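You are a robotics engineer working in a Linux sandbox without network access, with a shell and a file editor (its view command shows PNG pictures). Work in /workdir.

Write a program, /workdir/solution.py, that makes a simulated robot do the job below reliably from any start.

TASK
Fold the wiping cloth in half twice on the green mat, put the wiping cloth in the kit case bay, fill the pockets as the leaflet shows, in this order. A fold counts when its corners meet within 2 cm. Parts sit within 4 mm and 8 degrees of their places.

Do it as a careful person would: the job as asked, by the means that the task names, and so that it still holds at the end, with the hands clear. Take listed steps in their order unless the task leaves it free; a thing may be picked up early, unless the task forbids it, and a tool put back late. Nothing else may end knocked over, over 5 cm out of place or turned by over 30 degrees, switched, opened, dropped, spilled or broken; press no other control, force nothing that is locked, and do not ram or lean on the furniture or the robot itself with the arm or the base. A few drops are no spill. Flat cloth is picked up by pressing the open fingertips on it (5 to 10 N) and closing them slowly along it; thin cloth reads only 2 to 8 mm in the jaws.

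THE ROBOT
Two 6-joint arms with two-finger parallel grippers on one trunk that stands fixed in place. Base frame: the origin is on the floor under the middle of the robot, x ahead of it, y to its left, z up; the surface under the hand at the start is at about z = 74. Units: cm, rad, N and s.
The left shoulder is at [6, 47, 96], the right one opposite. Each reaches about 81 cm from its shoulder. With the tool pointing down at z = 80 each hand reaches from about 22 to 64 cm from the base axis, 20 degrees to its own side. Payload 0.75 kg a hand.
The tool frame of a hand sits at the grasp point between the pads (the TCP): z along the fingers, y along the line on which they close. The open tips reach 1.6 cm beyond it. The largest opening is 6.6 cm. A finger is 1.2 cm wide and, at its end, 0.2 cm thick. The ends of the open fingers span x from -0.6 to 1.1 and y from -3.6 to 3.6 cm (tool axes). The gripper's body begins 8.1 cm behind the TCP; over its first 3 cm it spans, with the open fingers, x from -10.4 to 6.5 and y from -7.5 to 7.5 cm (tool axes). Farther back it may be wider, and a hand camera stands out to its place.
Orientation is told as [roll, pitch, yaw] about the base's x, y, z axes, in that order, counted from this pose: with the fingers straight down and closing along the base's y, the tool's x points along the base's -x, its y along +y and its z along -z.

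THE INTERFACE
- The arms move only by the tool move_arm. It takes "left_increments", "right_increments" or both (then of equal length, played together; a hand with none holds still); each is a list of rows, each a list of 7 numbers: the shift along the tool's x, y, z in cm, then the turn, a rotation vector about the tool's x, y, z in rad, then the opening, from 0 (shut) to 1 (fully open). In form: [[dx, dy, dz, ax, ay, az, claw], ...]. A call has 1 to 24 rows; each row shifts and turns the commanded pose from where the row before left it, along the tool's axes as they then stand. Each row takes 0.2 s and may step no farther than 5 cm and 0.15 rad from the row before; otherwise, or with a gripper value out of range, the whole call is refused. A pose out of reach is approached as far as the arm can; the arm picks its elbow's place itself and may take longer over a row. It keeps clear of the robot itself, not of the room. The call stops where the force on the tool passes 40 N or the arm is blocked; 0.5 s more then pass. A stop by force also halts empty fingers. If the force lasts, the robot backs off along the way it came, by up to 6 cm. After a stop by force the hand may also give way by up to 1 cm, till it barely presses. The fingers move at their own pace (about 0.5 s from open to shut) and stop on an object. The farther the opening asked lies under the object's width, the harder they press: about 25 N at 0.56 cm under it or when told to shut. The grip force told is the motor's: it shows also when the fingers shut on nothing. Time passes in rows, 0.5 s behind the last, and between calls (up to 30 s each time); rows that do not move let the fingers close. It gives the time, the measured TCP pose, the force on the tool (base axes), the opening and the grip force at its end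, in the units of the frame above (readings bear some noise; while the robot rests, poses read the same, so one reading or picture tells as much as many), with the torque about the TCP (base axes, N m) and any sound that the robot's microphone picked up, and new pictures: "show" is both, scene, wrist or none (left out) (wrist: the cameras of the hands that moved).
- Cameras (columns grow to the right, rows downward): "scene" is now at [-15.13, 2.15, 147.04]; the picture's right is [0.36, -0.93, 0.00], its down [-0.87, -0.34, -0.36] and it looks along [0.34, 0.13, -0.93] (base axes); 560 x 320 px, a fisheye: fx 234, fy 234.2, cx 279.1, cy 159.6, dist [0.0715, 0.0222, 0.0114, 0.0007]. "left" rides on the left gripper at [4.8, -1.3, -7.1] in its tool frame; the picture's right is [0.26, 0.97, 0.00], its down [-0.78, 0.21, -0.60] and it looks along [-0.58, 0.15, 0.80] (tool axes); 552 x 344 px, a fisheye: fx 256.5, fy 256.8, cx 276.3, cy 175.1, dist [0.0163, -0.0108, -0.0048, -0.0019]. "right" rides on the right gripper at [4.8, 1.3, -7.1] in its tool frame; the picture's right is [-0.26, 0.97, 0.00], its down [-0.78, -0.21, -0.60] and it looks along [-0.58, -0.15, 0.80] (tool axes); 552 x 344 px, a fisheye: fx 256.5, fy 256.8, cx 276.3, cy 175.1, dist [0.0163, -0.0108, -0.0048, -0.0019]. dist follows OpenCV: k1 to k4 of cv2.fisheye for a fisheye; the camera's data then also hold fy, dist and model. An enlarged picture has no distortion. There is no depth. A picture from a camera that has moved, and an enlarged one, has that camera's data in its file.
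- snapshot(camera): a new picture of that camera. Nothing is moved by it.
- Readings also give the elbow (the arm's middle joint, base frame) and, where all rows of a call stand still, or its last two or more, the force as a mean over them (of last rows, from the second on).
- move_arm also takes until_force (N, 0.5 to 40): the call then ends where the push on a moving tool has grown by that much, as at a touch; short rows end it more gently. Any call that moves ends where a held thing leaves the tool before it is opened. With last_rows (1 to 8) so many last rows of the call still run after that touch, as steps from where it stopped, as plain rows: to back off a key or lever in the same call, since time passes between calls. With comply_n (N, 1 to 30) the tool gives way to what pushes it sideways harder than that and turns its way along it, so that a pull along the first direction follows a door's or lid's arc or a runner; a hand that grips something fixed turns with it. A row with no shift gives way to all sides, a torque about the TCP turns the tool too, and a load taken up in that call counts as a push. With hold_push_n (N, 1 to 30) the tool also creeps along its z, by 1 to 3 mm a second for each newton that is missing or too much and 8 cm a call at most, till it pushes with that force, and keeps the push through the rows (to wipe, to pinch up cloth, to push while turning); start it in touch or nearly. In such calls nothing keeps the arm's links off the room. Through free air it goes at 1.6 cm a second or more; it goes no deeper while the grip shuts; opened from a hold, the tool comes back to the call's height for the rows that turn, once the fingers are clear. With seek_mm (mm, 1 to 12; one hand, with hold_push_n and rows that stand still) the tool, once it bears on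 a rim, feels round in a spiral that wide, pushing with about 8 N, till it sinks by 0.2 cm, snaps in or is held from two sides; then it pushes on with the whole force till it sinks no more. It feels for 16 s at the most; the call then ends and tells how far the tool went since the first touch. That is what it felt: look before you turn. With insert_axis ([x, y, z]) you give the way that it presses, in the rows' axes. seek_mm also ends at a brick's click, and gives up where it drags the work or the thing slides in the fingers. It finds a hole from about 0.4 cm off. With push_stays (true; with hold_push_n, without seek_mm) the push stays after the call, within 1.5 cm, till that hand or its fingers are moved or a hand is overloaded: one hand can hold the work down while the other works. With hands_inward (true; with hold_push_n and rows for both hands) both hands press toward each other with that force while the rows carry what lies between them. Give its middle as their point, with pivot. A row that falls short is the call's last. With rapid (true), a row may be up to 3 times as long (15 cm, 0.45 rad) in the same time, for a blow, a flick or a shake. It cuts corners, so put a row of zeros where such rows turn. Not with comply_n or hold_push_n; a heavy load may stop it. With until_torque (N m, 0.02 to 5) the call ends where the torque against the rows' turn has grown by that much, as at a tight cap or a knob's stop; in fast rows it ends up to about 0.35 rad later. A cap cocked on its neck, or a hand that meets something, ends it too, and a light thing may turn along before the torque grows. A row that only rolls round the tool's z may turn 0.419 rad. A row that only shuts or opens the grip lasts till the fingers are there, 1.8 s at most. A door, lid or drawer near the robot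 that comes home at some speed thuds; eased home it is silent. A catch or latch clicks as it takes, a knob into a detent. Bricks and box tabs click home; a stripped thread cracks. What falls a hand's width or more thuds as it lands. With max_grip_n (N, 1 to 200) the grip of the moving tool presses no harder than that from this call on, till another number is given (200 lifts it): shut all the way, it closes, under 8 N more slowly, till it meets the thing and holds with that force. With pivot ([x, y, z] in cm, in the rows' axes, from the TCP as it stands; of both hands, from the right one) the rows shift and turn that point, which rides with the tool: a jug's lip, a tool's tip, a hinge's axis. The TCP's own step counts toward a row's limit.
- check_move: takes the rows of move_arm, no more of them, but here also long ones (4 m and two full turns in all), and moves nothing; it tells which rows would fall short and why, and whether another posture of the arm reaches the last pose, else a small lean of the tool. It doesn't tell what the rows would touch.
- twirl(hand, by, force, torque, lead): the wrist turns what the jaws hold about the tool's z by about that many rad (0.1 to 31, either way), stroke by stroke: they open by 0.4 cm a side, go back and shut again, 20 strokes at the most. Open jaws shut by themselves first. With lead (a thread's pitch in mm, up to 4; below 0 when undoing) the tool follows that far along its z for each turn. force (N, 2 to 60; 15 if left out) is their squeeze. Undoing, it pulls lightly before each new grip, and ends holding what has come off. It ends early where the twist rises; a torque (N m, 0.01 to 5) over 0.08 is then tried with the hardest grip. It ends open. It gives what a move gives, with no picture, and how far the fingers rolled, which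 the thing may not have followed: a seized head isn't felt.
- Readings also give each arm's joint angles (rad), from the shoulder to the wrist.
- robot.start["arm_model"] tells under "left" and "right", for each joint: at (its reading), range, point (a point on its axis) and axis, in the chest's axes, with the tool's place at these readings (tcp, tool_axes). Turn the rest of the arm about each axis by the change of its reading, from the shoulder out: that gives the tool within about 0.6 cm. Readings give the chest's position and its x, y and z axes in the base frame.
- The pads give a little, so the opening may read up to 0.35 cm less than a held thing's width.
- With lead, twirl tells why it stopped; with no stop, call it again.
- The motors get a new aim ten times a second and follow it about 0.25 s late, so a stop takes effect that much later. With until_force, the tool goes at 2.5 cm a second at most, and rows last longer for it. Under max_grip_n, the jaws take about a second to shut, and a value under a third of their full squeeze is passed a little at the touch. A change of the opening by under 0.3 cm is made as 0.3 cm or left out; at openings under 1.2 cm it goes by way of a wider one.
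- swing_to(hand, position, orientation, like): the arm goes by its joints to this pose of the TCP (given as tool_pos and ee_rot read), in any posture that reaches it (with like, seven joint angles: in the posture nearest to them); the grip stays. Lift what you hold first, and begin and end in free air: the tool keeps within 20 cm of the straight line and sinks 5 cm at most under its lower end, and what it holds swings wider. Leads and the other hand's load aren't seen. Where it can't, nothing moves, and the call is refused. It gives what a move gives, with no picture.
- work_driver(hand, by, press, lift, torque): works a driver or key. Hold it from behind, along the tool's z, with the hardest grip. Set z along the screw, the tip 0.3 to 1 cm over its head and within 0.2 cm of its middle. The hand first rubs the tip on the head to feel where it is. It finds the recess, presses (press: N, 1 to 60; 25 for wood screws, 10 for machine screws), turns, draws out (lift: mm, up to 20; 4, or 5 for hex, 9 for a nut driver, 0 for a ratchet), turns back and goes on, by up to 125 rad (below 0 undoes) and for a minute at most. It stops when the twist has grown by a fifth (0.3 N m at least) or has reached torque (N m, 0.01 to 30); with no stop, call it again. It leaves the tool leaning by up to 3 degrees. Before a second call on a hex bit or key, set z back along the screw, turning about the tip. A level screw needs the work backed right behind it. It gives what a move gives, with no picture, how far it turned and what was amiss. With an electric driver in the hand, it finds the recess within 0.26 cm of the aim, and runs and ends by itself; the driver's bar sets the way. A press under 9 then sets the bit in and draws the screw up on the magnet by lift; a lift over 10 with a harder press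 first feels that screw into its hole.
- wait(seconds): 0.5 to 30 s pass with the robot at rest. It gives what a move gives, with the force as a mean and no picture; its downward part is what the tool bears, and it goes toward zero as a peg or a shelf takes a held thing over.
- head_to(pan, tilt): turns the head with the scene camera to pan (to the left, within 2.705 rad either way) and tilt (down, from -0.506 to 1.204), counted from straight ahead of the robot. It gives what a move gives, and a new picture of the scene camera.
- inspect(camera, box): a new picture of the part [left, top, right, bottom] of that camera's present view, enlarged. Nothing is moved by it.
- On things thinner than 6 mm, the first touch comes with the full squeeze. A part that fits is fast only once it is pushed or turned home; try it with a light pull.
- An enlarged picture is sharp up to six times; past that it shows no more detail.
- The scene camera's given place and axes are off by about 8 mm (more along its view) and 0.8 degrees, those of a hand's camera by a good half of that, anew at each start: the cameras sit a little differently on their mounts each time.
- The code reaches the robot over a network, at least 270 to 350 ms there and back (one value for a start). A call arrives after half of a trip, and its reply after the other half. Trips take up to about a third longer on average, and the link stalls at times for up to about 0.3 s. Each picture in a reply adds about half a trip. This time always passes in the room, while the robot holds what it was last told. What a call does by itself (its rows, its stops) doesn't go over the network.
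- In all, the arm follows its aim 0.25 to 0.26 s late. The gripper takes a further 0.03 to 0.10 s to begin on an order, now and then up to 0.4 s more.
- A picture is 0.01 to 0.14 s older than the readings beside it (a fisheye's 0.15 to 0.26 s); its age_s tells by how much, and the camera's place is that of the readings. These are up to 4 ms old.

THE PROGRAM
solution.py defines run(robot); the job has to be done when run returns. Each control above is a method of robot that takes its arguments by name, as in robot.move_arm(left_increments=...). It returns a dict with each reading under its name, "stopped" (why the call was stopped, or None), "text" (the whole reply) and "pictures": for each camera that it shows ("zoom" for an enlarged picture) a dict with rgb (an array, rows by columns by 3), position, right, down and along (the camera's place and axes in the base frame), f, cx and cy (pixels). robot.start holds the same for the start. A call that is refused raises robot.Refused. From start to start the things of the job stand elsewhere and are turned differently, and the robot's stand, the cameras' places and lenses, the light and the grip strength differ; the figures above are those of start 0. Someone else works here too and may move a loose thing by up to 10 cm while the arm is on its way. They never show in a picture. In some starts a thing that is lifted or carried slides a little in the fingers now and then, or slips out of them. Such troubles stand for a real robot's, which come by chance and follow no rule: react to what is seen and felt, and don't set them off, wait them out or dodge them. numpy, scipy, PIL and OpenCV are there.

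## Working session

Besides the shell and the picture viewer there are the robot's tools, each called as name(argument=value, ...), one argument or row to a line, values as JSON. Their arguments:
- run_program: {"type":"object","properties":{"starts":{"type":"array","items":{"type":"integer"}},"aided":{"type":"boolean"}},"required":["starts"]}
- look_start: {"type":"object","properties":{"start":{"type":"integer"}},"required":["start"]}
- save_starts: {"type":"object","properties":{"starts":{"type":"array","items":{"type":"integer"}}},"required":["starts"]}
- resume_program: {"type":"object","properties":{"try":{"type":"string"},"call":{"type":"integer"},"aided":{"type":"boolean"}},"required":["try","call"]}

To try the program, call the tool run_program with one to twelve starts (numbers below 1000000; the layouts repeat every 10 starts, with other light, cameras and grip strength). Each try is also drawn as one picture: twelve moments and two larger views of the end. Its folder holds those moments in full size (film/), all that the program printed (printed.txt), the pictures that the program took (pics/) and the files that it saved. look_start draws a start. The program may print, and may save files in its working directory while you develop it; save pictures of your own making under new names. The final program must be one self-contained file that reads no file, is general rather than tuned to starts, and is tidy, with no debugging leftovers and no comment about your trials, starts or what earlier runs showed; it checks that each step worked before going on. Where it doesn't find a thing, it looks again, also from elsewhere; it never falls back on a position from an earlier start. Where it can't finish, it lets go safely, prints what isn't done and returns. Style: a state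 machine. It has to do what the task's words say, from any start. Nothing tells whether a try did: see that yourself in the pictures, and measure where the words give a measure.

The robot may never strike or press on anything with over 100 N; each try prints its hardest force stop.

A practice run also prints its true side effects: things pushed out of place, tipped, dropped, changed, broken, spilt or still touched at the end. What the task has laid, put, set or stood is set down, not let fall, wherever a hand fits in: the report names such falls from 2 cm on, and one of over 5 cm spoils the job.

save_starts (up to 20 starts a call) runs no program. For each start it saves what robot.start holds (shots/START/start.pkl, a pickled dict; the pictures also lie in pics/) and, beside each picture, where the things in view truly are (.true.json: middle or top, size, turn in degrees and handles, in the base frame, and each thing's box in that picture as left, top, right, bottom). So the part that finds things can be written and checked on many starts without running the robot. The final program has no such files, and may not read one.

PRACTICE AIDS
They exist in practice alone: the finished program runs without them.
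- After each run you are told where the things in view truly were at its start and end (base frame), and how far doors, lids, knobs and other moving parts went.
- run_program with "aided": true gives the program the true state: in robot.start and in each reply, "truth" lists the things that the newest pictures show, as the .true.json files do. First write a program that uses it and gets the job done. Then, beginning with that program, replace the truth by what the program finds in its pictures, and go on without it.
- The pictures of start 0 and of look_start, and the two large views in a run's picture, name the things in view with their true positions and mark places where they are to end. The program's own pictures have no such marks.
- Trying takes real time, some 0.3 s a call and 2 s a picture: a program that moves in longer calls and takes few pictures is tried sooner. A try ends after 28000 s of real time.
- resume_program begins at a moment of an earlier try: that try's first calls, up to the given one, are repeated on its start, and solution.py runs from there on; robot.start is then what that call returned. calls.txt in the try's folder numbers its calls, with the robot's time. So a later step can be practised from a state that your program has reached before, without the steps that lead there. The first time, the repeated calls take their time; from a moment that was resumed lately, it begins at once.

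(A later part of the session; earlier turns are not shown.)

View /workdir/view/a.png

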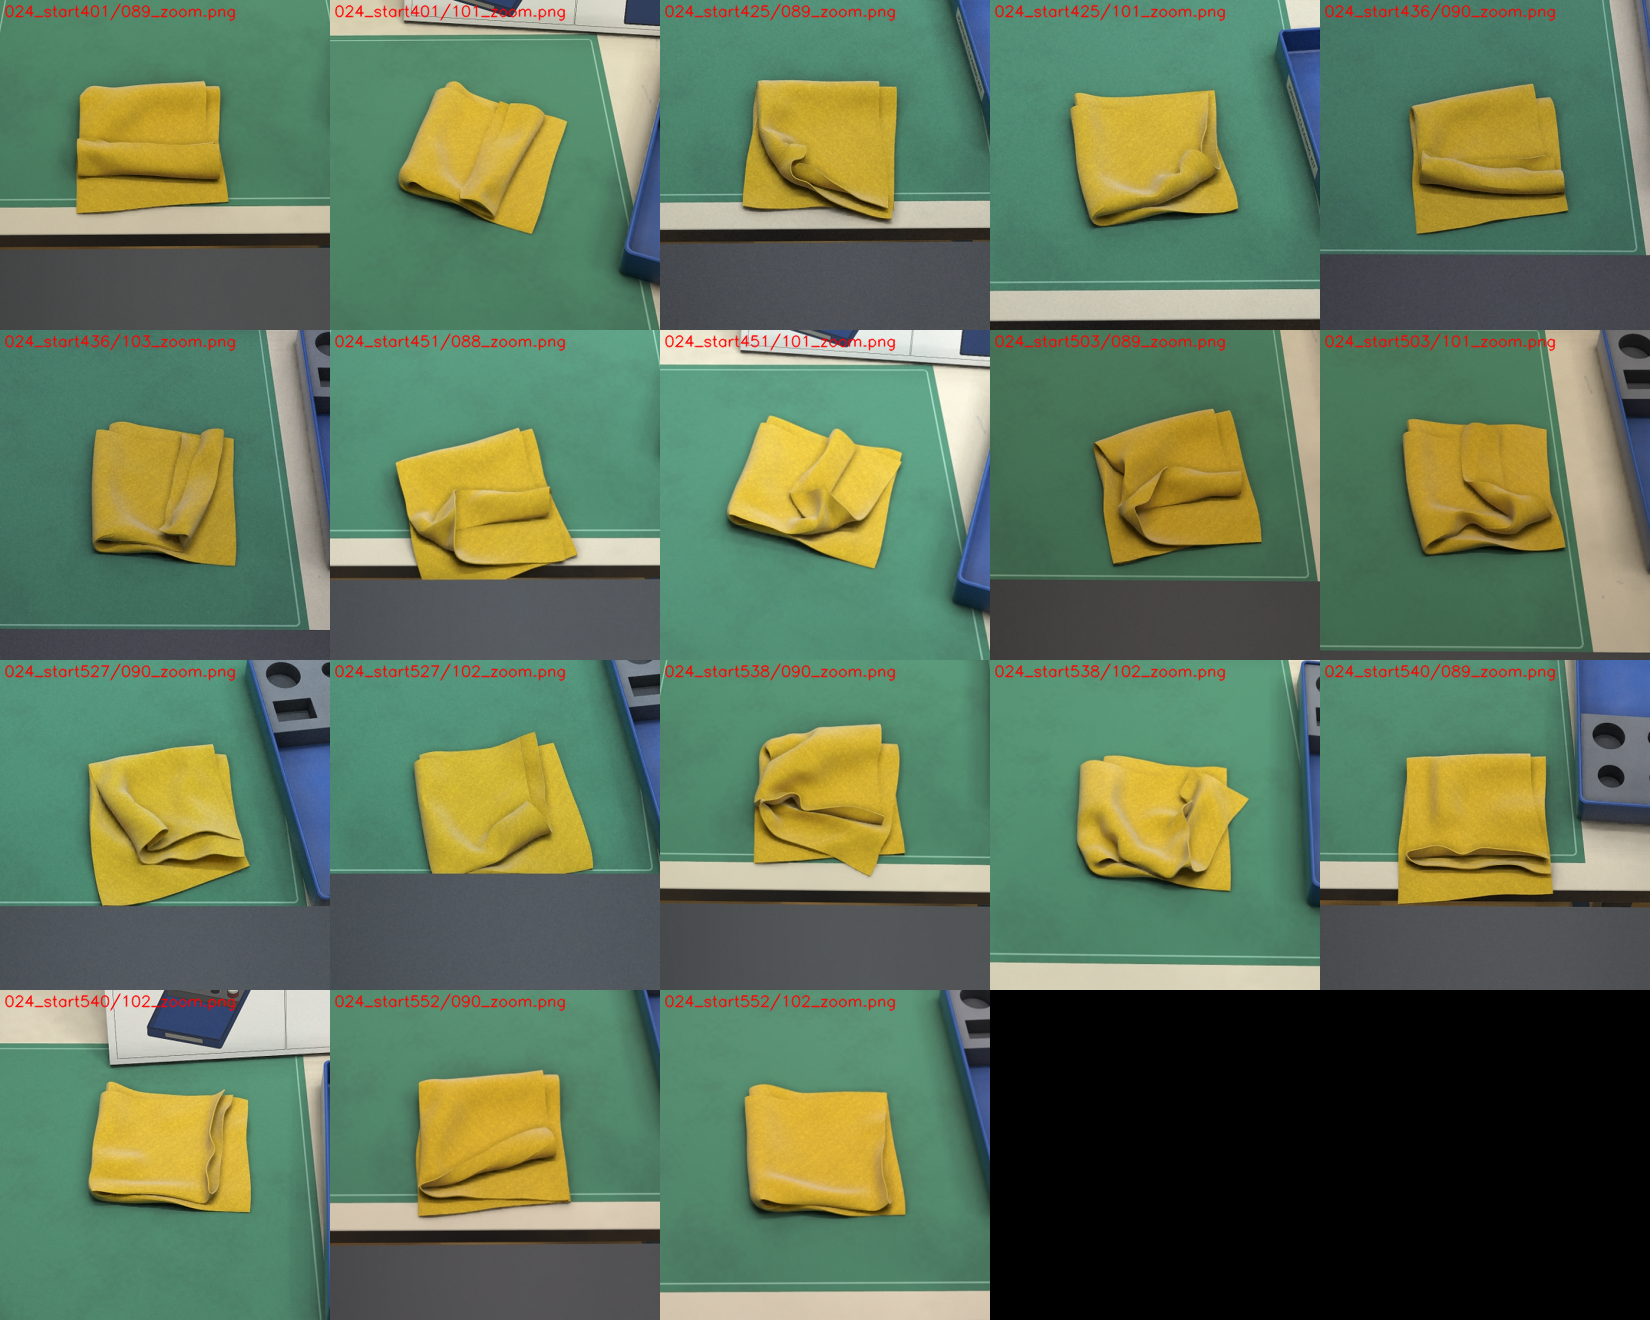

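```bash
cd /workdir; ls; ls src dev; cat src/10_geom.py src/20_arm.py
```

```text
__pycache__
dev
pics
runs
shots
solution.py
src
start0
view
dev:
a1.py
a2.py
a3.py
a4.py
an6.py
base.py
build.sh
cal.pkl
common.py
dry.py
e1.py
e10.py
e11.py
e12.py
e13.py
e14.py
e15.py
e16.py
e17.py
e18.py
e19.py
e2.py
e20.py
e3.py
e4.py
e5.py
e6.py
e7.py
e8.py
e9.py
f1.py
k.py
kin.py
load.py
mont.py
off.py
overview.py
pic.py
prim.py
prim2.py
prim3.py
prim4.py
prim5.py
prim6.py
prim7.py
prim8.py
res.py
s.sh
spy.py
sum.sh
t_cal.py
vis0.py
xlib.py

src:
10_geom.py
20_arm.py
30_mat.py
40_cloth.py
import copy
from collections import namedtuple

import cv2
import numpy as np
from scipy import ndimage
from scipy.optimize import least_squares
from scipy.spatial.transform import Rotation

# Lengths are in cm and angles in rad. The work frame is the base frame with the table top at TABLE.
TABLE = 74.0
MAT_SIDE = 44.0
AHEAD, LEFT, UP = np.eye(3)
STILL = np.zeros(3)
TOOL_DOWN = np.diag([-1.0, 1.0, -1.0])
FULL_GAP = 6.6
TIP = 1.6


class Trouble(Exception):
    """A step cannot be done."""


# ---------------------------------------------------------------- geometry

Pose = namedtuple("Pose", "p R")


def turn(vector):
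    return Rotation.from_rotvec(vector).as_matrix()


def turn_of(matrix):
    return Rotation.from_matrix(matrix).as_rotvec()


def ry(angle):
    c, s = np.cos(angle), np.sin(angle)
    return np.array([[c, 0, s], [0, 1, 0], [-s, 0, c]])


def rz(angle):
    c, s = np.cos(angle), np.sin(angle)
    return np.array([[c, -s, 0], [s, c, 0], [0, 0, 1]])


def norm(vector):
    return np.linalg.norm(vector, axis=-1)


def unit(vector):
    return np.asarray(vector, float) / (norm(vector)[..., None] + 1e-12)


def at(point, z):
    """The point at another height."""
    return np.array([point[0], point[1], z], float)


def heading(vector):
    return np.arctan2(vector[1], vector[0])


def toward(angle):
    return np.array([np.cos(angle), np.sin(angle), 0.0])


def left_of(direction):
    return np.cross(UP, direction)


def tilt(direction, angle):
    """The turn that swings a downward tool's fingertips toward this level direction."""
    return turn(np.cross(direction, UP) * angle)


def tipped(tip, R):
    """The pose that has its fingertips at this point."""
    return Pose(tip - R[:, 2] * TIP, R)


def raised(pose, height):
    return Pose(pose.p + UP * height, pose.R)


def wrap(angle, period=2 * np.pi):
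    return (angle + period / 2) % period - period / 2


class View:
    """A picture with its camera, fisheye or pinhole."""

    def __init__(self, picture):
        self.rgb = np.asarray(picture["rgb"], np.float32)
        u, _, v = np.linalg.svd(np.array([picture["right"], picture["down"], picture["along"]], float).T)
        self.told = self.pose = Pose(np.array(picture["position"], float), u @ v)
        self.focal = np.array([picture["f"], picture.get("fy", picture["f"])], float)
        self.centre = np.array([picture["cx"], picture["cy"]], float)
        self.dist = picture.get("dist")

    def placed(self, pose):
        other = copy.copy(self)
        other.pose = pose
        return other

    def stretch(self, angle):
        square, k = angle * angle, self.dist
        return 1 + square * (k[0] + square * (k[1] + square * (k[2] + square * k[3])))

    def project(self, points):
        d = (np.asarray(points, float) - self.pose.p) @ self.pose.R
        if self.dist is None:
            return self.centre + self.focal * d[..., :2] / np.maximum(d[..., 2:], 1e-3)
        radius = np.hypot(d[..., 0], d[..., 1]) + 1e-12
        angle = np.minimum(np.arctan2(radius, d[..., 2]), 1.45)
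        return self.centre + self.focal * d[..., :2] * (angle * self.stretch(angle) / radius)[..., None]

    def ray(self, pixels):
        m = (np.asarray(pixels, float) - self.centre) / self.focal
        if self.dist is None:
            d = np.concatenate([m, np.ones_like(m[..., :1])], -1)
        else:
            angle = bent = norm(m) + 1e-12
            for _ in range(12):
                angle = bent / self.stretch(np.minimum(angle, 1.45))
            d = np.concatenate([m * (np.sin(angle) / bent)[..., None], np.cos(angle)[..., None]], -1)
        return unit(d) @ self.pose.R.T

    def hit(self, pixels, z):
        """Where the rays of these pixels meet the level z."""
        d = self.ray(pixels)
        return self.pose.p + d * (z - self.pose.p[2]) / np.minimum(d[..., 2:], -1e-3)


def sample(image, pixels, outside=0.0):
    return ndimage.map_coordinates(image, [pixels[..., 1], pixels[..., 0]], order=1, cval=outside)


# ---------------------------------------------------------------- arms

class Arm:
    """Kinematics of one arm, and the error between its readings and its true pose."""

    UPPER, FORE, HAND = np.array([6.0, 0.0, 30.0]), 30.0, 19.97
    # Spread of the error: camera shift and turn on its mount, then the six joints' offsets.
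    SPREAD = np.array([0.5] * 3 + [0.008] * 3 + [0.02] * 3 + [0.04] * 3)

    def __init__(self, name, start):
        self.name = name
        self.side = 1 if name == "left" else -1
        self.shoulder = np.array([6.0, 47.0 * self.side, 96.0])
        self.error = np.zeros(12)
        self.rise = 0.0
        self.update(start)
        self.aim = self.read.R
        self.opening = FULL_GAP if self.gap > FULL_GAP - 0.3 else self.gap
        self.whole = View(start["pictures"][name])
        camera = self.whole.told
        self.mount = Pose(self.read.R.T @ (camera.p - self.read.p), self.read.R.T @ camera.R)

    def update(self, reply):
        value = lambda key: np.array(reply[f"{self.name}_{key}"], float)
        self.read = Pose(value("tool_pos"), Rotation.from_euler("xyz", value("ee_rot")).as_matrix() @ TOOL_DOWN)
        self.gap, self.squeeze = float(value("finger_gap")), float(value("grip_force"))
        self.force, self.torque = value("force"), value("torque")
        self.angles = value("joint angles")

    def forward(self, q):
        upper = rz(q[0]) @ ry(q[1])
        fore = upper @ ry(q[2])
        tool = fore @ rz(q[3]) @ ry(q[4]) @ rz(q[5])
        return Pose(self.shoulder + upper @ self.UPPER + fore[:, 2] * self.FORE + tool[:, 2] * self.HAND, tool)

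    def inverse(self, pose):
        wrist = pose.p - pose.R[:, 2] * self.HAND - self.shoulder
        upper, offset = norm(self.UPPER), np.arctan2(self.UPPER[0], self.UPPER[2])
        bend = np.arccos(np.clip((wrist @ wrist - upper ** 2 - self.FORE ** 2) / (2 * upper * self.FORE), -1, 1))
        lean = np.arctan2(norm(wrist[:2]), wrist[2]) - np.arctan2(self.FORE * np.sin(bend),
                                                                  upper + self.FORE * np.cos(bend))
        m = (rz(heading(wrist)) @ ry(lean + bend)).T @ pose.R
        return np.array([heading(wrist), lean - offset, bend + offset, np.arctan2(m[1, 2], m[0, 2]),
                         np.arccos(np.clip(m[2, 2], -1, 1)), np.arctan2(m[2, 1], -m[2, 0])])

    def true_of(self, read):
        pose = self.forward(self.inverse(read) + self.error[6:])
        return Pose(pose.p + UP * self.rise, pose.R)

    def reading_of(self, pose):
        """The reading that the arm gives when it truly is at this pose."""
        read = pose
        for _ in range(3):
            true, model = self.true_of(read), self.forward(self.inverse(read))
            read = Pose(pose.p - true.p + model.p, pose.R @ true.R.T @ model.R)
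        return read

    @property
    def pose(self):
        return self.true_of(self.read)

    def tool_in(self, view):
        """The true pose of the tool when its camera took this view."""
        R = view.told.R @ self.mount.R.T
        return self.true_of(Pose(view.told.p - R @ self.mount.p, R))

    def camera_at(self, tool):
        return Pose(tool.p + tool.R @ (self.mount.p + self.error[:3]), tool.R @ turn(self.error[3:6]) @ self.mount.R)

    def bearing(self, point):
        return heading(point - self.shoulder)

    @property
    def tip(self):
        pose = self.pose
        return pose.p + pose.R[:, 2] * TIP

    def reaches(self, pose):
        return norm(pose.p - pose.R[:, 2] * self.HAND - self.shoulder) < 59.3 and self.inverse(pose)[1] < 1.17

    def lean_for(self, tips, R, direction, least=0.0):
        """The least lean toward this direction with which the fingertips reach all these points."""
        for lean in np.arange(least, 1.2, 0.02):
            if all(self.reaches(tipped(tip, tilt(direction, lean) @ R)) for tip in tips):
                return lean
        raise Trouble(f"the {self.name} hand cannot reach {np.round(tips[0])}")

    def reaching(self, tip, R):
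        """The pose with the fingertips at this point, leaned outward from R as far as the reach needs."""
        out, closing = toward(self.bearing(tip)), unit(at(R[:, 1], 0))
        direction = unit(out - 0.5 * closing * (out @ closing))
        return tipped(tip, tilt(direction, self.lean_for([tip], R, direction)) @ R)

    def upright(self, point, yaw, least=0.0):
        """The pose at this point with the tool turned by yaw and pointing down as nearly as it can."""
        point, R = np.asarray(point, float), rz(yaw) @ TOOL_DOWN
        out = toward(self.bearing(point))
        return Pose(point, tilt(out, self.lean_for([point - UP * TIP], R, out, least)) @ R)


class Rig:
    """The robot: moves in the work frame and corrected pictures."""

    def __init__(self, robot):
        self.robot = robot
        self.left, self.right = self.arms = [Arm(name, robot.start) for name in ("left", "right")]
        self.scene_error = np.zeros(6)
        self.scene = View(robot.start["pictures"]["scene"])
        self.stopped = None

    def call(self, name, **arguments):
        reply = getattr(self.robot, name)(**arguments)
        if "left_tool_pos" in reply:
            for arm in self.arms:
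                arm.update(reply)
        return reply

    def play(self, rows, **options):
        """Runs rows that are given in the base frame as (shift, turn, opening). True if all of them ran."""
        count = max(len(each) for each in rows.values())
        for first in range(0, count, 24):
            increments, aims = {}, {}
            for arm, each in rows.items():
                each = each + [(STILL, STILL, each[-1][2])] * (count - len(each))
                R, out = arm.aim, []
                for shift, spin, opening in each[first:first + 24]:
                    out.append([float(v) for v in (*(R.T @ shift), *(R.T @ spin), opening / FULL_GAP)])
                    R = turn(spin) @ R
                increments[arm.name + "_increments"], aims[arm] = out, (R, opening)
            reply = self.call("move_arm", **increments, **options)
            short = "out of reach" in reply["text"]
            self.stopped = reply["stopped"] or ("out of reach" if short else None)
            for arm, (R, opening) in aims.items():
                arm.aim, arm.opening = arm.read.R if self.stopped else R, opening
            if self.stopped:
                return False
        return True

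    def move(self, paths, step=4.0, still=0, opening=None, **options):
        """Takes each arm through its poses, in step, starting from where it is measured to be."""
        rows = {arm: [] for arm in paths}
        last = {arm: arm.read for arm in paths}
        gaps = {arm: arm.opening if opening is None else opening for arm in paths}
        for index in range(max(len(path) for path in paths.values())):
            legs = {}
            for arm, path in paths.items():
                goal = arm.reading_of(path[min(index, len(path) - 1)])
                legs[arm], last[arm] = (goal.p - last[arm].p, turn_of(goal.R @ last[arm].R.T)), goal
            count = int(max(max(norm(shift) / step, norm(spin) / 0.14) for shift, spin in legs.values())) + 1
            for arm, (shift, spin) in legs.items():
                rows[arm] += [(shift / count, spin / count, gaps[arm])] * count
        for arm in paths:
            rows[arm] += [(STILL, STILL, gaps[arm])] * still
        return self.play(rows, **options)

    def settle(self, goals, tolerance=0.15, tries=3):
        """Corrects the arms until they rest at their goals."""
        for _ in range(tries):
            off = {arm: [goal] for arm, goal in goals.items()
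                   if norm(goal.p - arm.pose.p) > tolerance
                   or norm(turn_of(goal.R @ arm.pose.R.T)) > tolerance / 15}
            if not off or not self.move(off, still=2):
                break

    def follow(self, plans, **options):
        """Plays each arm's (pose, opening) steps as they stand, from wherever it is."""
        rows = {}
        for arm, plan in plans.items():
            reads = [arm.reading_of(pose) for pose, _ in plan]
            rows[arm] = [(b.p - a.p, turn_of(b.R @ a.R.T), opening)
                         for a, b, (_, opening) in zip(reads, reads[1:], plan[1:])]
        return self.play(rows, **options)

    def grip(self, arms, openings, **options):
        """Steps the fingers through these openings while the arms stand still."""
        return self.play({arm: [(STILL, STILL, gap) for gap in openings] for arm in arms}, **options)

    def corrected(self, view, arm=None):
        if arm:
            return view.placed(arm.camera_at(arm.tool_in(view)))
        p, R = view.told
        return view.placed(Pose(p + R @ self.scene_error[:3], R @ turn(self.scene_error[3:])))

    def snapshot(self, arm=None):
        name = arm.name if arm else "scene"
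        return self.corrected(View(self.call("snapshot", camera=name)["pictures"][name]), arm)

    def aim_head(self, pan, tilt):
        self.scene = View(self.call("head_to", pan=pan, tilt=tilt)["pictures"]["scene"])

    def zoom(self, points, arm=None):
        """An enlarged picture of these points, from the scene camera or from an arm's."""
        whole = arm.whole.placed(arm.camera_at(arm.pose)) if arm else self.corrected(self.scene)
        pixels = whole.project(points)
        size = np.array(whole.rgb.shape[1::-1]) - 1
        low = np.clip(pixels.min(0), 0, size - 40)
        high = np.clip(pixels.max(0), low + 40, size)
        reply = self.call("inspect", camera=arm.name if arm else "scene", box=[int(v) for v in (*low, *high)])
        return self.corrected(View(reply["pictures"]["zoom"]), arm)
```

```bash
cd /workdir; cat src/30_mat.py src/40_cloth.py
```

```text
# ---------------------------------------------------------------- colours and edges

def shares(view):
    """Red, green and blue as shares of each pixel's brightness."""
    return np.moveaxis(view.rgb / (view.rgb.sum(-1, keepdims=True) + 30), -1, 0)


def greenness(view):
    red, green, _ = shares(view)
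    return 3 * (green - red)


def yellow_mask(view):
    red, green, blue = shares(view)
    return (green - blue > 0.17) & (red - green > -0.02) & (red - green < 0.16)


def blue_mask(view):
    red, green, blue = shares(view)
    return (blue - green > 0.08) & (blue - red > 0.15)


def largest(mask):
    labels, count = ndimage.label(mask)
    return labels == 1 + np.argmax(np.bincount(labels.ravel())[1:]) if count else mask


def pixels_of(mask):
    return np.argwhere(mask)[:, ::-1].astype(float)


def polygon_edges(corners, count):
    """Points along the sides of a level, anticlockwise polygon, with the sides' directions."""
    corners = np.asarray(corners, float)
    sides = np.roll(corners, -1, 0) - corners
    steps = (np.arange(count) + 0.5) / count
    points = corners[:, None] + sides[:, None] * steps[None, :, None]
    return points.reshape(-1, 3), np.repeat(unit(sides), count, 0)


def rectangle(centre, yaw, length, width):
    signs = np.array([[-1, -1, 0], [1, -1, 0], [1, 1, 0], [-1, 1, 0]]) / 2
    return centre + (signs * [length, width, 0]) @ rz(yaw).T


def level_grid(centre, yaw, length, width, step):
    """A level grid of points round the centre."""
    along, across = np.meshgrid(np.arange(-length / 2, length / 2, step), np.arange(-width / 2, width / 2, step),
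                                indexing="ij")
    return centre + along[..., None] * toward(yaw) + across[..., None] * toward(yaw + np.pi / 2)


def trace_edges(view, image, hidden, points, tangents, reach, least):
    """Looks across a model outline for the steepest inward rise of the image.

    Returns the edge pixels, their inward normals and which of them were found."""
    pixels = view.project(points)
    normals = unit(view.project(points + 0.05 * tangents) - pixels)[:, ::-1] * [1, -1]
    inward = view.project(points + 0.05 * np.cross(UP, tangents)) - pixels
    normals *= np.sign((inward * normals).sum(1))[:, None]
    offsets = np.arange(-reach - 2, reach + 2.1, 0.5)
    grid = pixels[:, None] + normals[:, None] * offsets[None, :, None]
    slope = 2 * ndimage.gaussian_filter1d(sample(image, grid), 2, axis=1, order=1)
    slope[ndimage.maximum_filter1d(sample(hidden.astype(np.float32), grid, 1.0), 11, axis=1) > 0] = 0
    best = np.clip(slope.argmax(1), 1, len(offsets) - 2)
    before, peak, after = (slope[np.arange(len(points)), best + k] for k in (-1, 0, 1))
    ahead = unit(points - view.pose.p) @ view.pose.R[:, 2] > 0.3
    found = ahead & (peak > least) & (before > 0) & (after > 0) & (peak >= np.maximum(before, after))
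    offset = offsets[best] + 0.25 * (before - after) / np.minimum(before - 2 * peak + after, -1e-9)
    return pixels + normals * offset[:, None], normals, found


# ---------------------------------------------------------------- the mat, and calibration on it

def mat_outline(mat):
    return polygon_edges(rectangle(at(mat, TABLE), mat[2], MAT_SIDE, MAT_SIDE), 50)


def mat_layers(view):
    """The image in which the mat's edge rises, and the mask of what may cover that edge."""
    return greenness(view), (view.rgb.max(-1) < 55) | yellow_mask(view) | blue_mask(view)


def find_mat(view):
    """The mat's middle and turn, roughly, or None."""
    green = ((greenness(view) > 0.3) & ~blue_mask(view)).astype(np.float32)
    covered = np.maximum(green, yellow_mask(view))
    best, mat = 0.8, None
    for yaw in np.radians(np.arange(-44, 45, 2)):
        points = level_grid(np.array([46.0, 0.0, TABLE]), yaw, 90, 100, 0.5)
        score = cv2.blur(sample(covered, view.project(points)), (int(2 * MAT_SIDE),) * 2)
        if score.max() > best:
            best, mat = score.max(), np.r_[points.reshape(-1, 3)[score.argmax(), :2], yaw]
    return mat


def fit_to_mat(views, place, spread, reaches):
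    """Fits unknowns so that the mat's outline falls on its edges in all the views.

    place(unknowns) gives the mat and the views' poses. Returns the unknowns and the share of edges that agree."""
    layers = [mat_layers(view) for view in views]
    unknowns = np.zeros(len(spread))
    for reach in reaches:
        mat, poses = place(unknowns)
        traces = [trace_edges(view.placed(pose), *layer, *mat_outline(mat), reach, 0.05)
                  for view, pose, layer in zip(views, poses, layers)]

        def misses(scaled):
            mat, poses = place(scaled * spread)
            points = mat_outline(mat)[0]
            return np.concatenate([((view.placed(pose).project(points[found]) - edges[found]) * normals[found]).sum(1)
                                   for view, pose, (edges, normals, found) in zip(views, poses, traces)])

        scale = max(0.7, reach / 6)
        soften = lambda miss: np.sign(miss) * scale * np.sqrt(np.log1p((miss / scale) ** 2))
        unknowns = spread * least_squares(lambda scaled: np.r_[soften(misses(scaled)), 2 * scaled],
                                          unknowns / spread, max_nfev=12).x
    miss = misses(unknowns / spread)
    return unknowns, (abs(miss) < 1.5).sum() / (len(views) * len(mat_outline(mat)[0]))


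def calibrate_arms(rig, mat, views):
    """Finds the arms' errors and the mat's true place from (arm, view) pairs of the mat."""
    def place(unknowns):
        for k, arm in enumerate(rig.arms):
            arm.error, arm.rise = unknowns[4 + 12 * k:16 + 12 * k], unknowns[3]
        return mat + unknowns[:3], [arm.camera_at(arm.tool_in(view)) for arm, view in views]

    spread = np.r_[2.0, 2.0, 0.03, 0.25, Arm.SPREAD, Arm.SPREAD]
    unknowns, agreement = fit_to_mat([view for _, view in views], place, spread, (30, 16, 8, 4, 3))
    return place(unknowns)[0], agreement


def calibrate_scene(rig, mat, view):
    """Finds the scene camera's error from one view of the mat."""
    def place(unknowns):
        rig.scene_error = unknowns
        return mat, [rig.corrected(view).pose]

    unknowns, agreement = fit_to_mat([view], place, np.array([1.5] * 3 + [0.03] * 3), (24, 10, 4, 3))
    place(unknowns)
    return agreement


# ---------------------------------------------------------------- seeing the cloth

class Cloth:
    """The cloth's outline as the scene camera shows it."""

    STEP = 0.15

    def __init__(self, rig, centre, span=50.0, height=0.2):
        self.view = rig.zoom(rectangle(at(centre, TABLE), 0, span, span))
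        grid = level_grid(at(centre, TABLE + height), 0, span, span, self.STEP)
        mask = sample(yellow_mask(self.view).astype(np.float32), self.view.project(grid)) > 0.5
        self.points = grid[largest(ndimage.binary_opening(mask, iterations=2))] * [1, 1, 0]
        self.area = len(self.points) * self.STEP ** 2
        if self.area < 30:
            raise Trouble("the cloth is not in view")
        middle, sides, angle = cv2.minAreaRect(self.points[:, :2].astype(np.float32))
        self.centre = at(middle, 0)
        self.length, self.width = max(sides), min(sides)
        self.yaw = np.radians(angle) + (np.pi / 2 if sides[1] > sides[0] else 0)

    def axis(self, direction):
        """The direction along the cloth's sides that is nearest to this one."""
        return toward(heading(direction) + wrap(self.yaw - heading(direction), np.pi / 2))

    def corner(self, direction):
        return self.points[np.argmax(self.points @ direction)]

    def edge(self, point, direction):
        """Where the line through this point leaves the cloth in this direction."""
        offsets = self.points - point
        return point + direction * (offsets[abs(offsets @ left_of(direction)) < 0.6] @ direction).max()


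# ---------------------------------------------------------------- handling cloth

def park(rig, arms=None):
    rig.move({arm: [arm.upright([34, 33 * arm.side, 98], -0.9 * arm.side)] for arm in arms or rig.arms})


def withdraw(rig, arms):
    """Takes the hands up and outward, then out of the scene camera's way."""
    rig.move({arm: [arm.reaching(at(arm.tip + [1, 4 * arm.side, 0], 90), arm.pose.R)] for arm in arms})
    park(rig, arms)


def press_on(rig, goals, opening, force):
    """Lowers the fingertips onto the cloth and presses them on it."""
    for height, step in ((6, 3.0), (2.2, 2.0), (1.2, 0.5), (0.4, 0.4)):
        rig.move({arm: [raised(goal, height)] for arm, goal in goals.items()}, step, still=1, opening=opening)
    rig.grip(goals, [opening] * 8, hold_push_n=force)


def closing_gaps(opening, last=0.0):
    return [*np.linspace(opening, 1.3, int((opening - 1.3) / 0.45) + 1), last, last, last]


def pinch(rig, plans, force):
    """Presses the open fingers on the cloth and closes them along it, by each arm's (pose, opening) steps."""
    opening = next(iter(plans.values()))[0][1]
    press_on(rig, {arm: plan[0][0] for arm, plan in plans.items()}, opening, force)
    for _ in range(4):
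        if rig.follow(plans, hold_push_n=force):
            break
        plans = {arm: plan[min(sum(gap > arm.gap for _, gap in plan[1:]), len(plan) - 3):]
                 for arm, plan in plans.items()}


def edge_pinch_plan(edge, inward, R, opening, thickness, most, margin=0.9, last=0.0):
    """Steps in which one finger stays on the cloth while the other sweeps its edge in along the mat."""
    pinned = at(edge, TABLE) + inward * (opening - margin)
    plan = []
    for gap in closing_gaps(opening, last):
        angle = min(np.arcsin(min(thickness / max(gap, 1.3), 1)), most)
        height = (max(gap, 0.5) / 2 + 0.2) * np.sin(angle) + 0.5 * abs(R[2, 0])
        plan.append((tipped(pinned - inward * gap / 2 * np.cos(angle) + UP * height, tilt(inward, angle) @ R), gap))
    return plan


def across(arm, tips, closing, least=0.0, facing=1):
    """The tool's turn with a level closing line, leaned inward about that line as far as the reach needs."""
    inward = left_of(closing) * -np.sign(left_of(closing)[1]) * arm.side
    R = rz(heading(inward * facing)) @ TOOL_DOWN
    return tilt(inward, arm.lean_for([tip + UP * height for tip in tips for height in (0, 5)], R, inward, least)) @ R


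def let_go(rig, shifts, openings):
    """Opens the fingers step by step, each hand shifting by half of its opening along its direction."""
    rig.play({arm: [(direction * step / 2, STILL, opening) for step, opening in zip(np.diff([0, *openings]), openings)]
              for arm, direction in shifts.items()})


def slide(rig, holds, centre, goal, angle, thickness, stretch=0.04):
    """Slides the cloth under a shut fingertip of each hand, turning it about its centre."""
    steps = np.linspace(0, 1, int(max(abs(angle) * 12, norm((goal - centre)[:2])) / 1.2) + 3)
    plans = {}
    for arm, hold in holds.items():
        tips = [at(centre + (goal - centre) * t * t + rz(angle * t) @ (hold - centre) * (1 + stretch * min(1, 4 * t)),
                   TABLE + thickness) for t in steps]
        R, out = rz(-1.2 * arm.side) @ TOOL_DOWN, toward(arm.bearing(tips[-1]))
        R = tilt(out, arm.lean_for(tips, R, out)) @ R
        plans[arm] = [(tipped(tip, R), 0.0) for tip in tips + tips[-1:]]
    press_on(rig, {arm: plan[0][0] for arm, plan in plans.items()}, 0.0, 4)
    rig.follow(plans, hold_push_n=4)
    rig.move({arm: [raised(arm.pose, 10)] for arm in holds}, step=2)
    withdraw(rig, holds)


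def fold_by_hanging(rig, cloth, goal):
    """Lifts the cloth by the middle of its sides, so that its halves hang together, and lays it down so."""
    ahead = cloth.axis(AHEAD)
    corners = np.array([cloth.corner(ahead * a + left_of(ahead) * b) for a, b in ((1, 1), (1, -1), (-1, -1), (-1, 1))])
    centre, diagonals = corners.mean(0), unit(corners[:2] - corners[2:])
    ahead, half = unit(diagonals.sum(0)), norm(corners - corners.mean(0)).mean() / np.sqrt(2)
    offsets = {arm: left_of(ahead) * arm.side * (half - 1.9) for arm in rig.arms}
    turns = {arm: across(arm, [at(centre + offsets[arm], TABLE)], ahead) for arm in rig.arms}
    pinch(rig, {arm: [(tipped(at(centre + offsets[arm], TABLE + 0.15), turns[arm]), gap) for gap in closing_gaps(OPT['op1'])]
                for arm in rig.arms}, 6)

    def go(*stations, **options):
        rig.move({arm: [arm.reaching(at(point + rz(-heading(ahead) * turned) @ offsets[arm] * 0.99, TABLE + height),
                                     tilt(AHEAD, lean) @ rz(-heading(ahead) * turned) @ turns[arm])
                        for point, height, turned, lean in stations] for arm in rig.arms}, **options)

    go((centre, 7, 0, 0), step=1.5, still=1)
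    state(rig, 'LIFT')
    if min(arm.gap for arm in rig.arms) < 0.1:
        return False
    drop = half - 1.7
    end = goal - AHEAD * (half / 2 - 1.85)
    begin = end + AHEAD * (drop + 3)
    go((centre, drop + 4, 0, 0), step=2)
    go(*[(centre + (begin - centre) * t, drop + 4, t, 0) for t in (0.25, 0.5, 0.75, 1)], step=2, still=3)
    go((begin, drop + 0.9, 1, 0), (end + AHEAD * (drop - 2), drop - 2.4, 1, 0.08), (end + AHEAD * drop / 2, drop / 2, 1, 0.28),
       (end + AHEAD * 2, 2.6, 1, 0.4), (end, 1.1, 1, 0.4), step=1.2, still=1)
    let_go(rig, {arm: -AHEAD for arm in rig.arms}, (1.5, 2.6, 2.6))
    go((end - AHEAD * 3.2, 2.6, 1, 0.4), (end - AHEAD * 4.2, 10, 1, 0.4), step=1.2)
    withdraw(rig, rig.arms)
    return True


def fold_over(rig, cloth, nearest):
    """Takes the far end of the strip, whose open side is on the right, and lays it on the near end."""
    ahead = cloth.axis(AHEAD)
    left = left_of(ahead)
    far, near, spine = cloth.corner(ahead - left), cloth.corner(-ahead - left), cloth.corner(ahead + left)
    insets = {rig.right: OPT['inset'], rig.left: (spine - far) @ left - OPT['spine']}
    if OPT['single']: del insets[rig.left]
    edges = {arm: cloth.edge(far + left * inset, ahead) for arm, inset in insets.items()}
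    turns = {arm: across(arm, [at(edge - ahead * 0.5, TABLE)], ahead, OPT['side'], OPT['facing']) for arm, edge in edges.items()}
    rig.move({arm: [arm.upright([36, 30 * arm.side, 98], 0.3 * arm.side * -OPT['facing'])] for arm in edges})
    rig.move({arm: [arm.reaching(at(edge - ahead * 6 + left * arm.side * 4, 88), turns[arm])] for arm, edge in edges.items()}, opening=OPT['op2'])
    pinch(rig, {arm: edge_pinch_plan(edge, -ahead, turns[arm], OPT['op2'], 0.35, 0.15, last=OPT['last']) for arm, edge in edges.items()}, 7)
    holds = {arm: at(arm.tip + left * arm.side * 0.2, 0) for arm in edges}
    note('depth', [round((edges[a] - holds[a]) @ ahead, 1) for a in edges])
    rig.move({arm: [raised(arm.pose, 5)] for arm in edges}, step=1.5, still=1)
    state(rig, 'LIFT', edges)
    if min(arm.gap for arm in edges) < 0.1:
        return False
    pull = ahead * np.clip(nearest - near[0], 0, 5.5)
    far, near, holds = far + pull, near + pull, {arm: hold + pull for arm, hold in holds.items()}
    normal = unit(far - near)
    ends = {arm: hold - 2 * normal * ((hold - (far + near) / 2) @ normal) + ahead * OPT['short'] + left * OPT['dy'] for arm, hold in holds.items()}

    swings = {arm: turn_of(across(arm, [at(ends[arm], TABLE)], ahead, OPT['side'], OPT['facing']) @ turns[arm].T) for arm in holds}

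    def go(*stations, shift=STILL, **options):
        rig.move({arm: [arm.reaching(at(hold + (ends[arm] + shift - hold) * part, TABLE + height), tilt(ahead, lean) @ turn(swings[arm] * part) @ turns[arm])
                        for part, height, lean in stations] for arm, hold in holds.items()}, **options)

    lead = OPT['lead']
    go((0, 3, 0), step=1.2, still=1)
    go((0.15, 6, 0), (0.45, 7.3, lead / 2), (0.7, 6.6, lead * 0.7), step=1.5, still=1)
    shift = Cloth(rig, near + ahead * 6 + left * 6, 28).corner(-ahead - left) - near
    note('shift', shift)
    go((0.88, 5.2, lead), (0.98, 3.7, lead), shift=shift, step=1.5, still=1)
    go((1, 2.6, lead), shift=shift, step=0.7, still=1)
    go((1, 1.8, lead), shift=shift, step=0.5, still=1)
    let_go(rig, {arm: tilt(ahead, lead) @ ahead for arm in holds}, (1.5, 2.8, 3.4, 3.4))
    go((1, 4.9, lead), shift=shift - ahead * 1.7, step=1)
    go((1, 11.5, lead * 0.7), shift=shift - ahead * 2.2, step=1.5)
    withdraw(rig, holds)
    return True


def twist(rig, centre, goal, angle):
    """Turns and shifts the folded cloth under the right hand's open fingertips."""
    arm = rig.right
    steps = np.linspace(0, 1, int(max(abs(angle) / 0.1, norm((goal - centre)[:2]))) + 3)
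    plan = []
    for t in [*steps, 1]:
        tip = at(centre + (goal - centre) * t, TABLE + 0.7)
        R = rz(0.2 + angle * (t - 0.5)) @ TOOL_DOWN
        out = unit(at(R[:, 0], 0)) * np.sign(R[:, 0] @ (tip - arm.shoulder))
        plan.append((tipped(tip, tilt(out, arm.lean_for([tip], R, out)) @ R), FULL_GAP))
    press_on(rig, {arm: plan[0][0]}, FULL_GAP, 5)
    rig.follow({arm: plan}, hold_push_n=5)
    rig.move({arm: [raised(arm.pose, 10)]}, step=2)
    withdraw(rig, [arm])


def draw_into_bay(rig, cloth, bay, entry, half):
    """Takes the folded cloth by its open end and draws it over the case's rim, so that it never hangs."""
    arm = rig.right
    out = cloth.axis(entry)
    corner = cloth.corner(out + left_of(out))
    edge = cloth.edge(corner - left_of(out) * OPT['inset3'], out)
    R = rz(heading(left_of(out))) @ TOOL_DOWN
    rig.move({arm: [arm.reaching(at(edge, 88), R)]}, opening=FULL_GAP)
    Q = tilt(left_of(out), arm.lean_for([at(edge, TABLE)], R, left_of(out))) @ R
    pinch(rig, {arm: edge_pinch_plan(edge, -out, Q, OPT['op3'], OPT['thick3'], 0.45, last=OPT['last3'])}, 10)
    hold = at(arm.tip, 0)
    depth, aside = (edge - hold) @ out, (hold - cloth.centre) @ left_of(out)
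    note('depth', depth, aside)
    rig.zoom([arm.tip + UP * z + out * x for z in (-2, 4) for x in (-6, 6)], arm)
    line = at(bay, 0) + left_of(entry) * (aside - 0.5)
    rim, end = line - entry * half, line + entry * (min(half - 1.2, 9.5) - depth)
    angle = wrap(heading(entry) - heading(out))

    def pose(point, height, turned=1, lead=0.4):
        return arm.reaching(at(point, TABLE + height), rz(angle * turned) @ tilt(out, -lead) @ R)

    rig.move({arm: [pose(hold + out * 0.5, 5, 0)]}, step=1, still=1)
    state(rig, 'LIFT', [arm]); look(rig, 'lift3', hold - out * 4, 30)
    rig.move({arm: [pose(rim - entry * 2.5, 5.8)]}, step=1.2, still=1)
    rig.settle({arm: pose(rim - entry * 2.5, 5.8)}, 0.4)
    rig.move({arm: [pose(rim + entry * 6, 5.5)]}, step=1.2, still=1); look(rig, 'half3', rim, 36)
    rig.move({arm: [pose(end - entry * 3, 4.2, 1, 0.3), pose(end, 3.3, 1, 0.3)]}, step=1.2, still=1); look(rig, 'in3', bay, 36)
    rig.move({arm: [pose(end + entry * 0.3, 1.6, 1, 0.3)]}, step=1, still=1)
    let_go(rig, {arm: entry}, (1.8, 3.0, 3.4, 3.4))
    rig.move({arm: [pose(end + entry * 2.6, 5.5, 1, 0.3), pose(end + entry * 3, 14, 1, 0.3)]}, step=1.2)
    rig.move({arm: [arm.upright([25, -55, 102], 0)]})
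```

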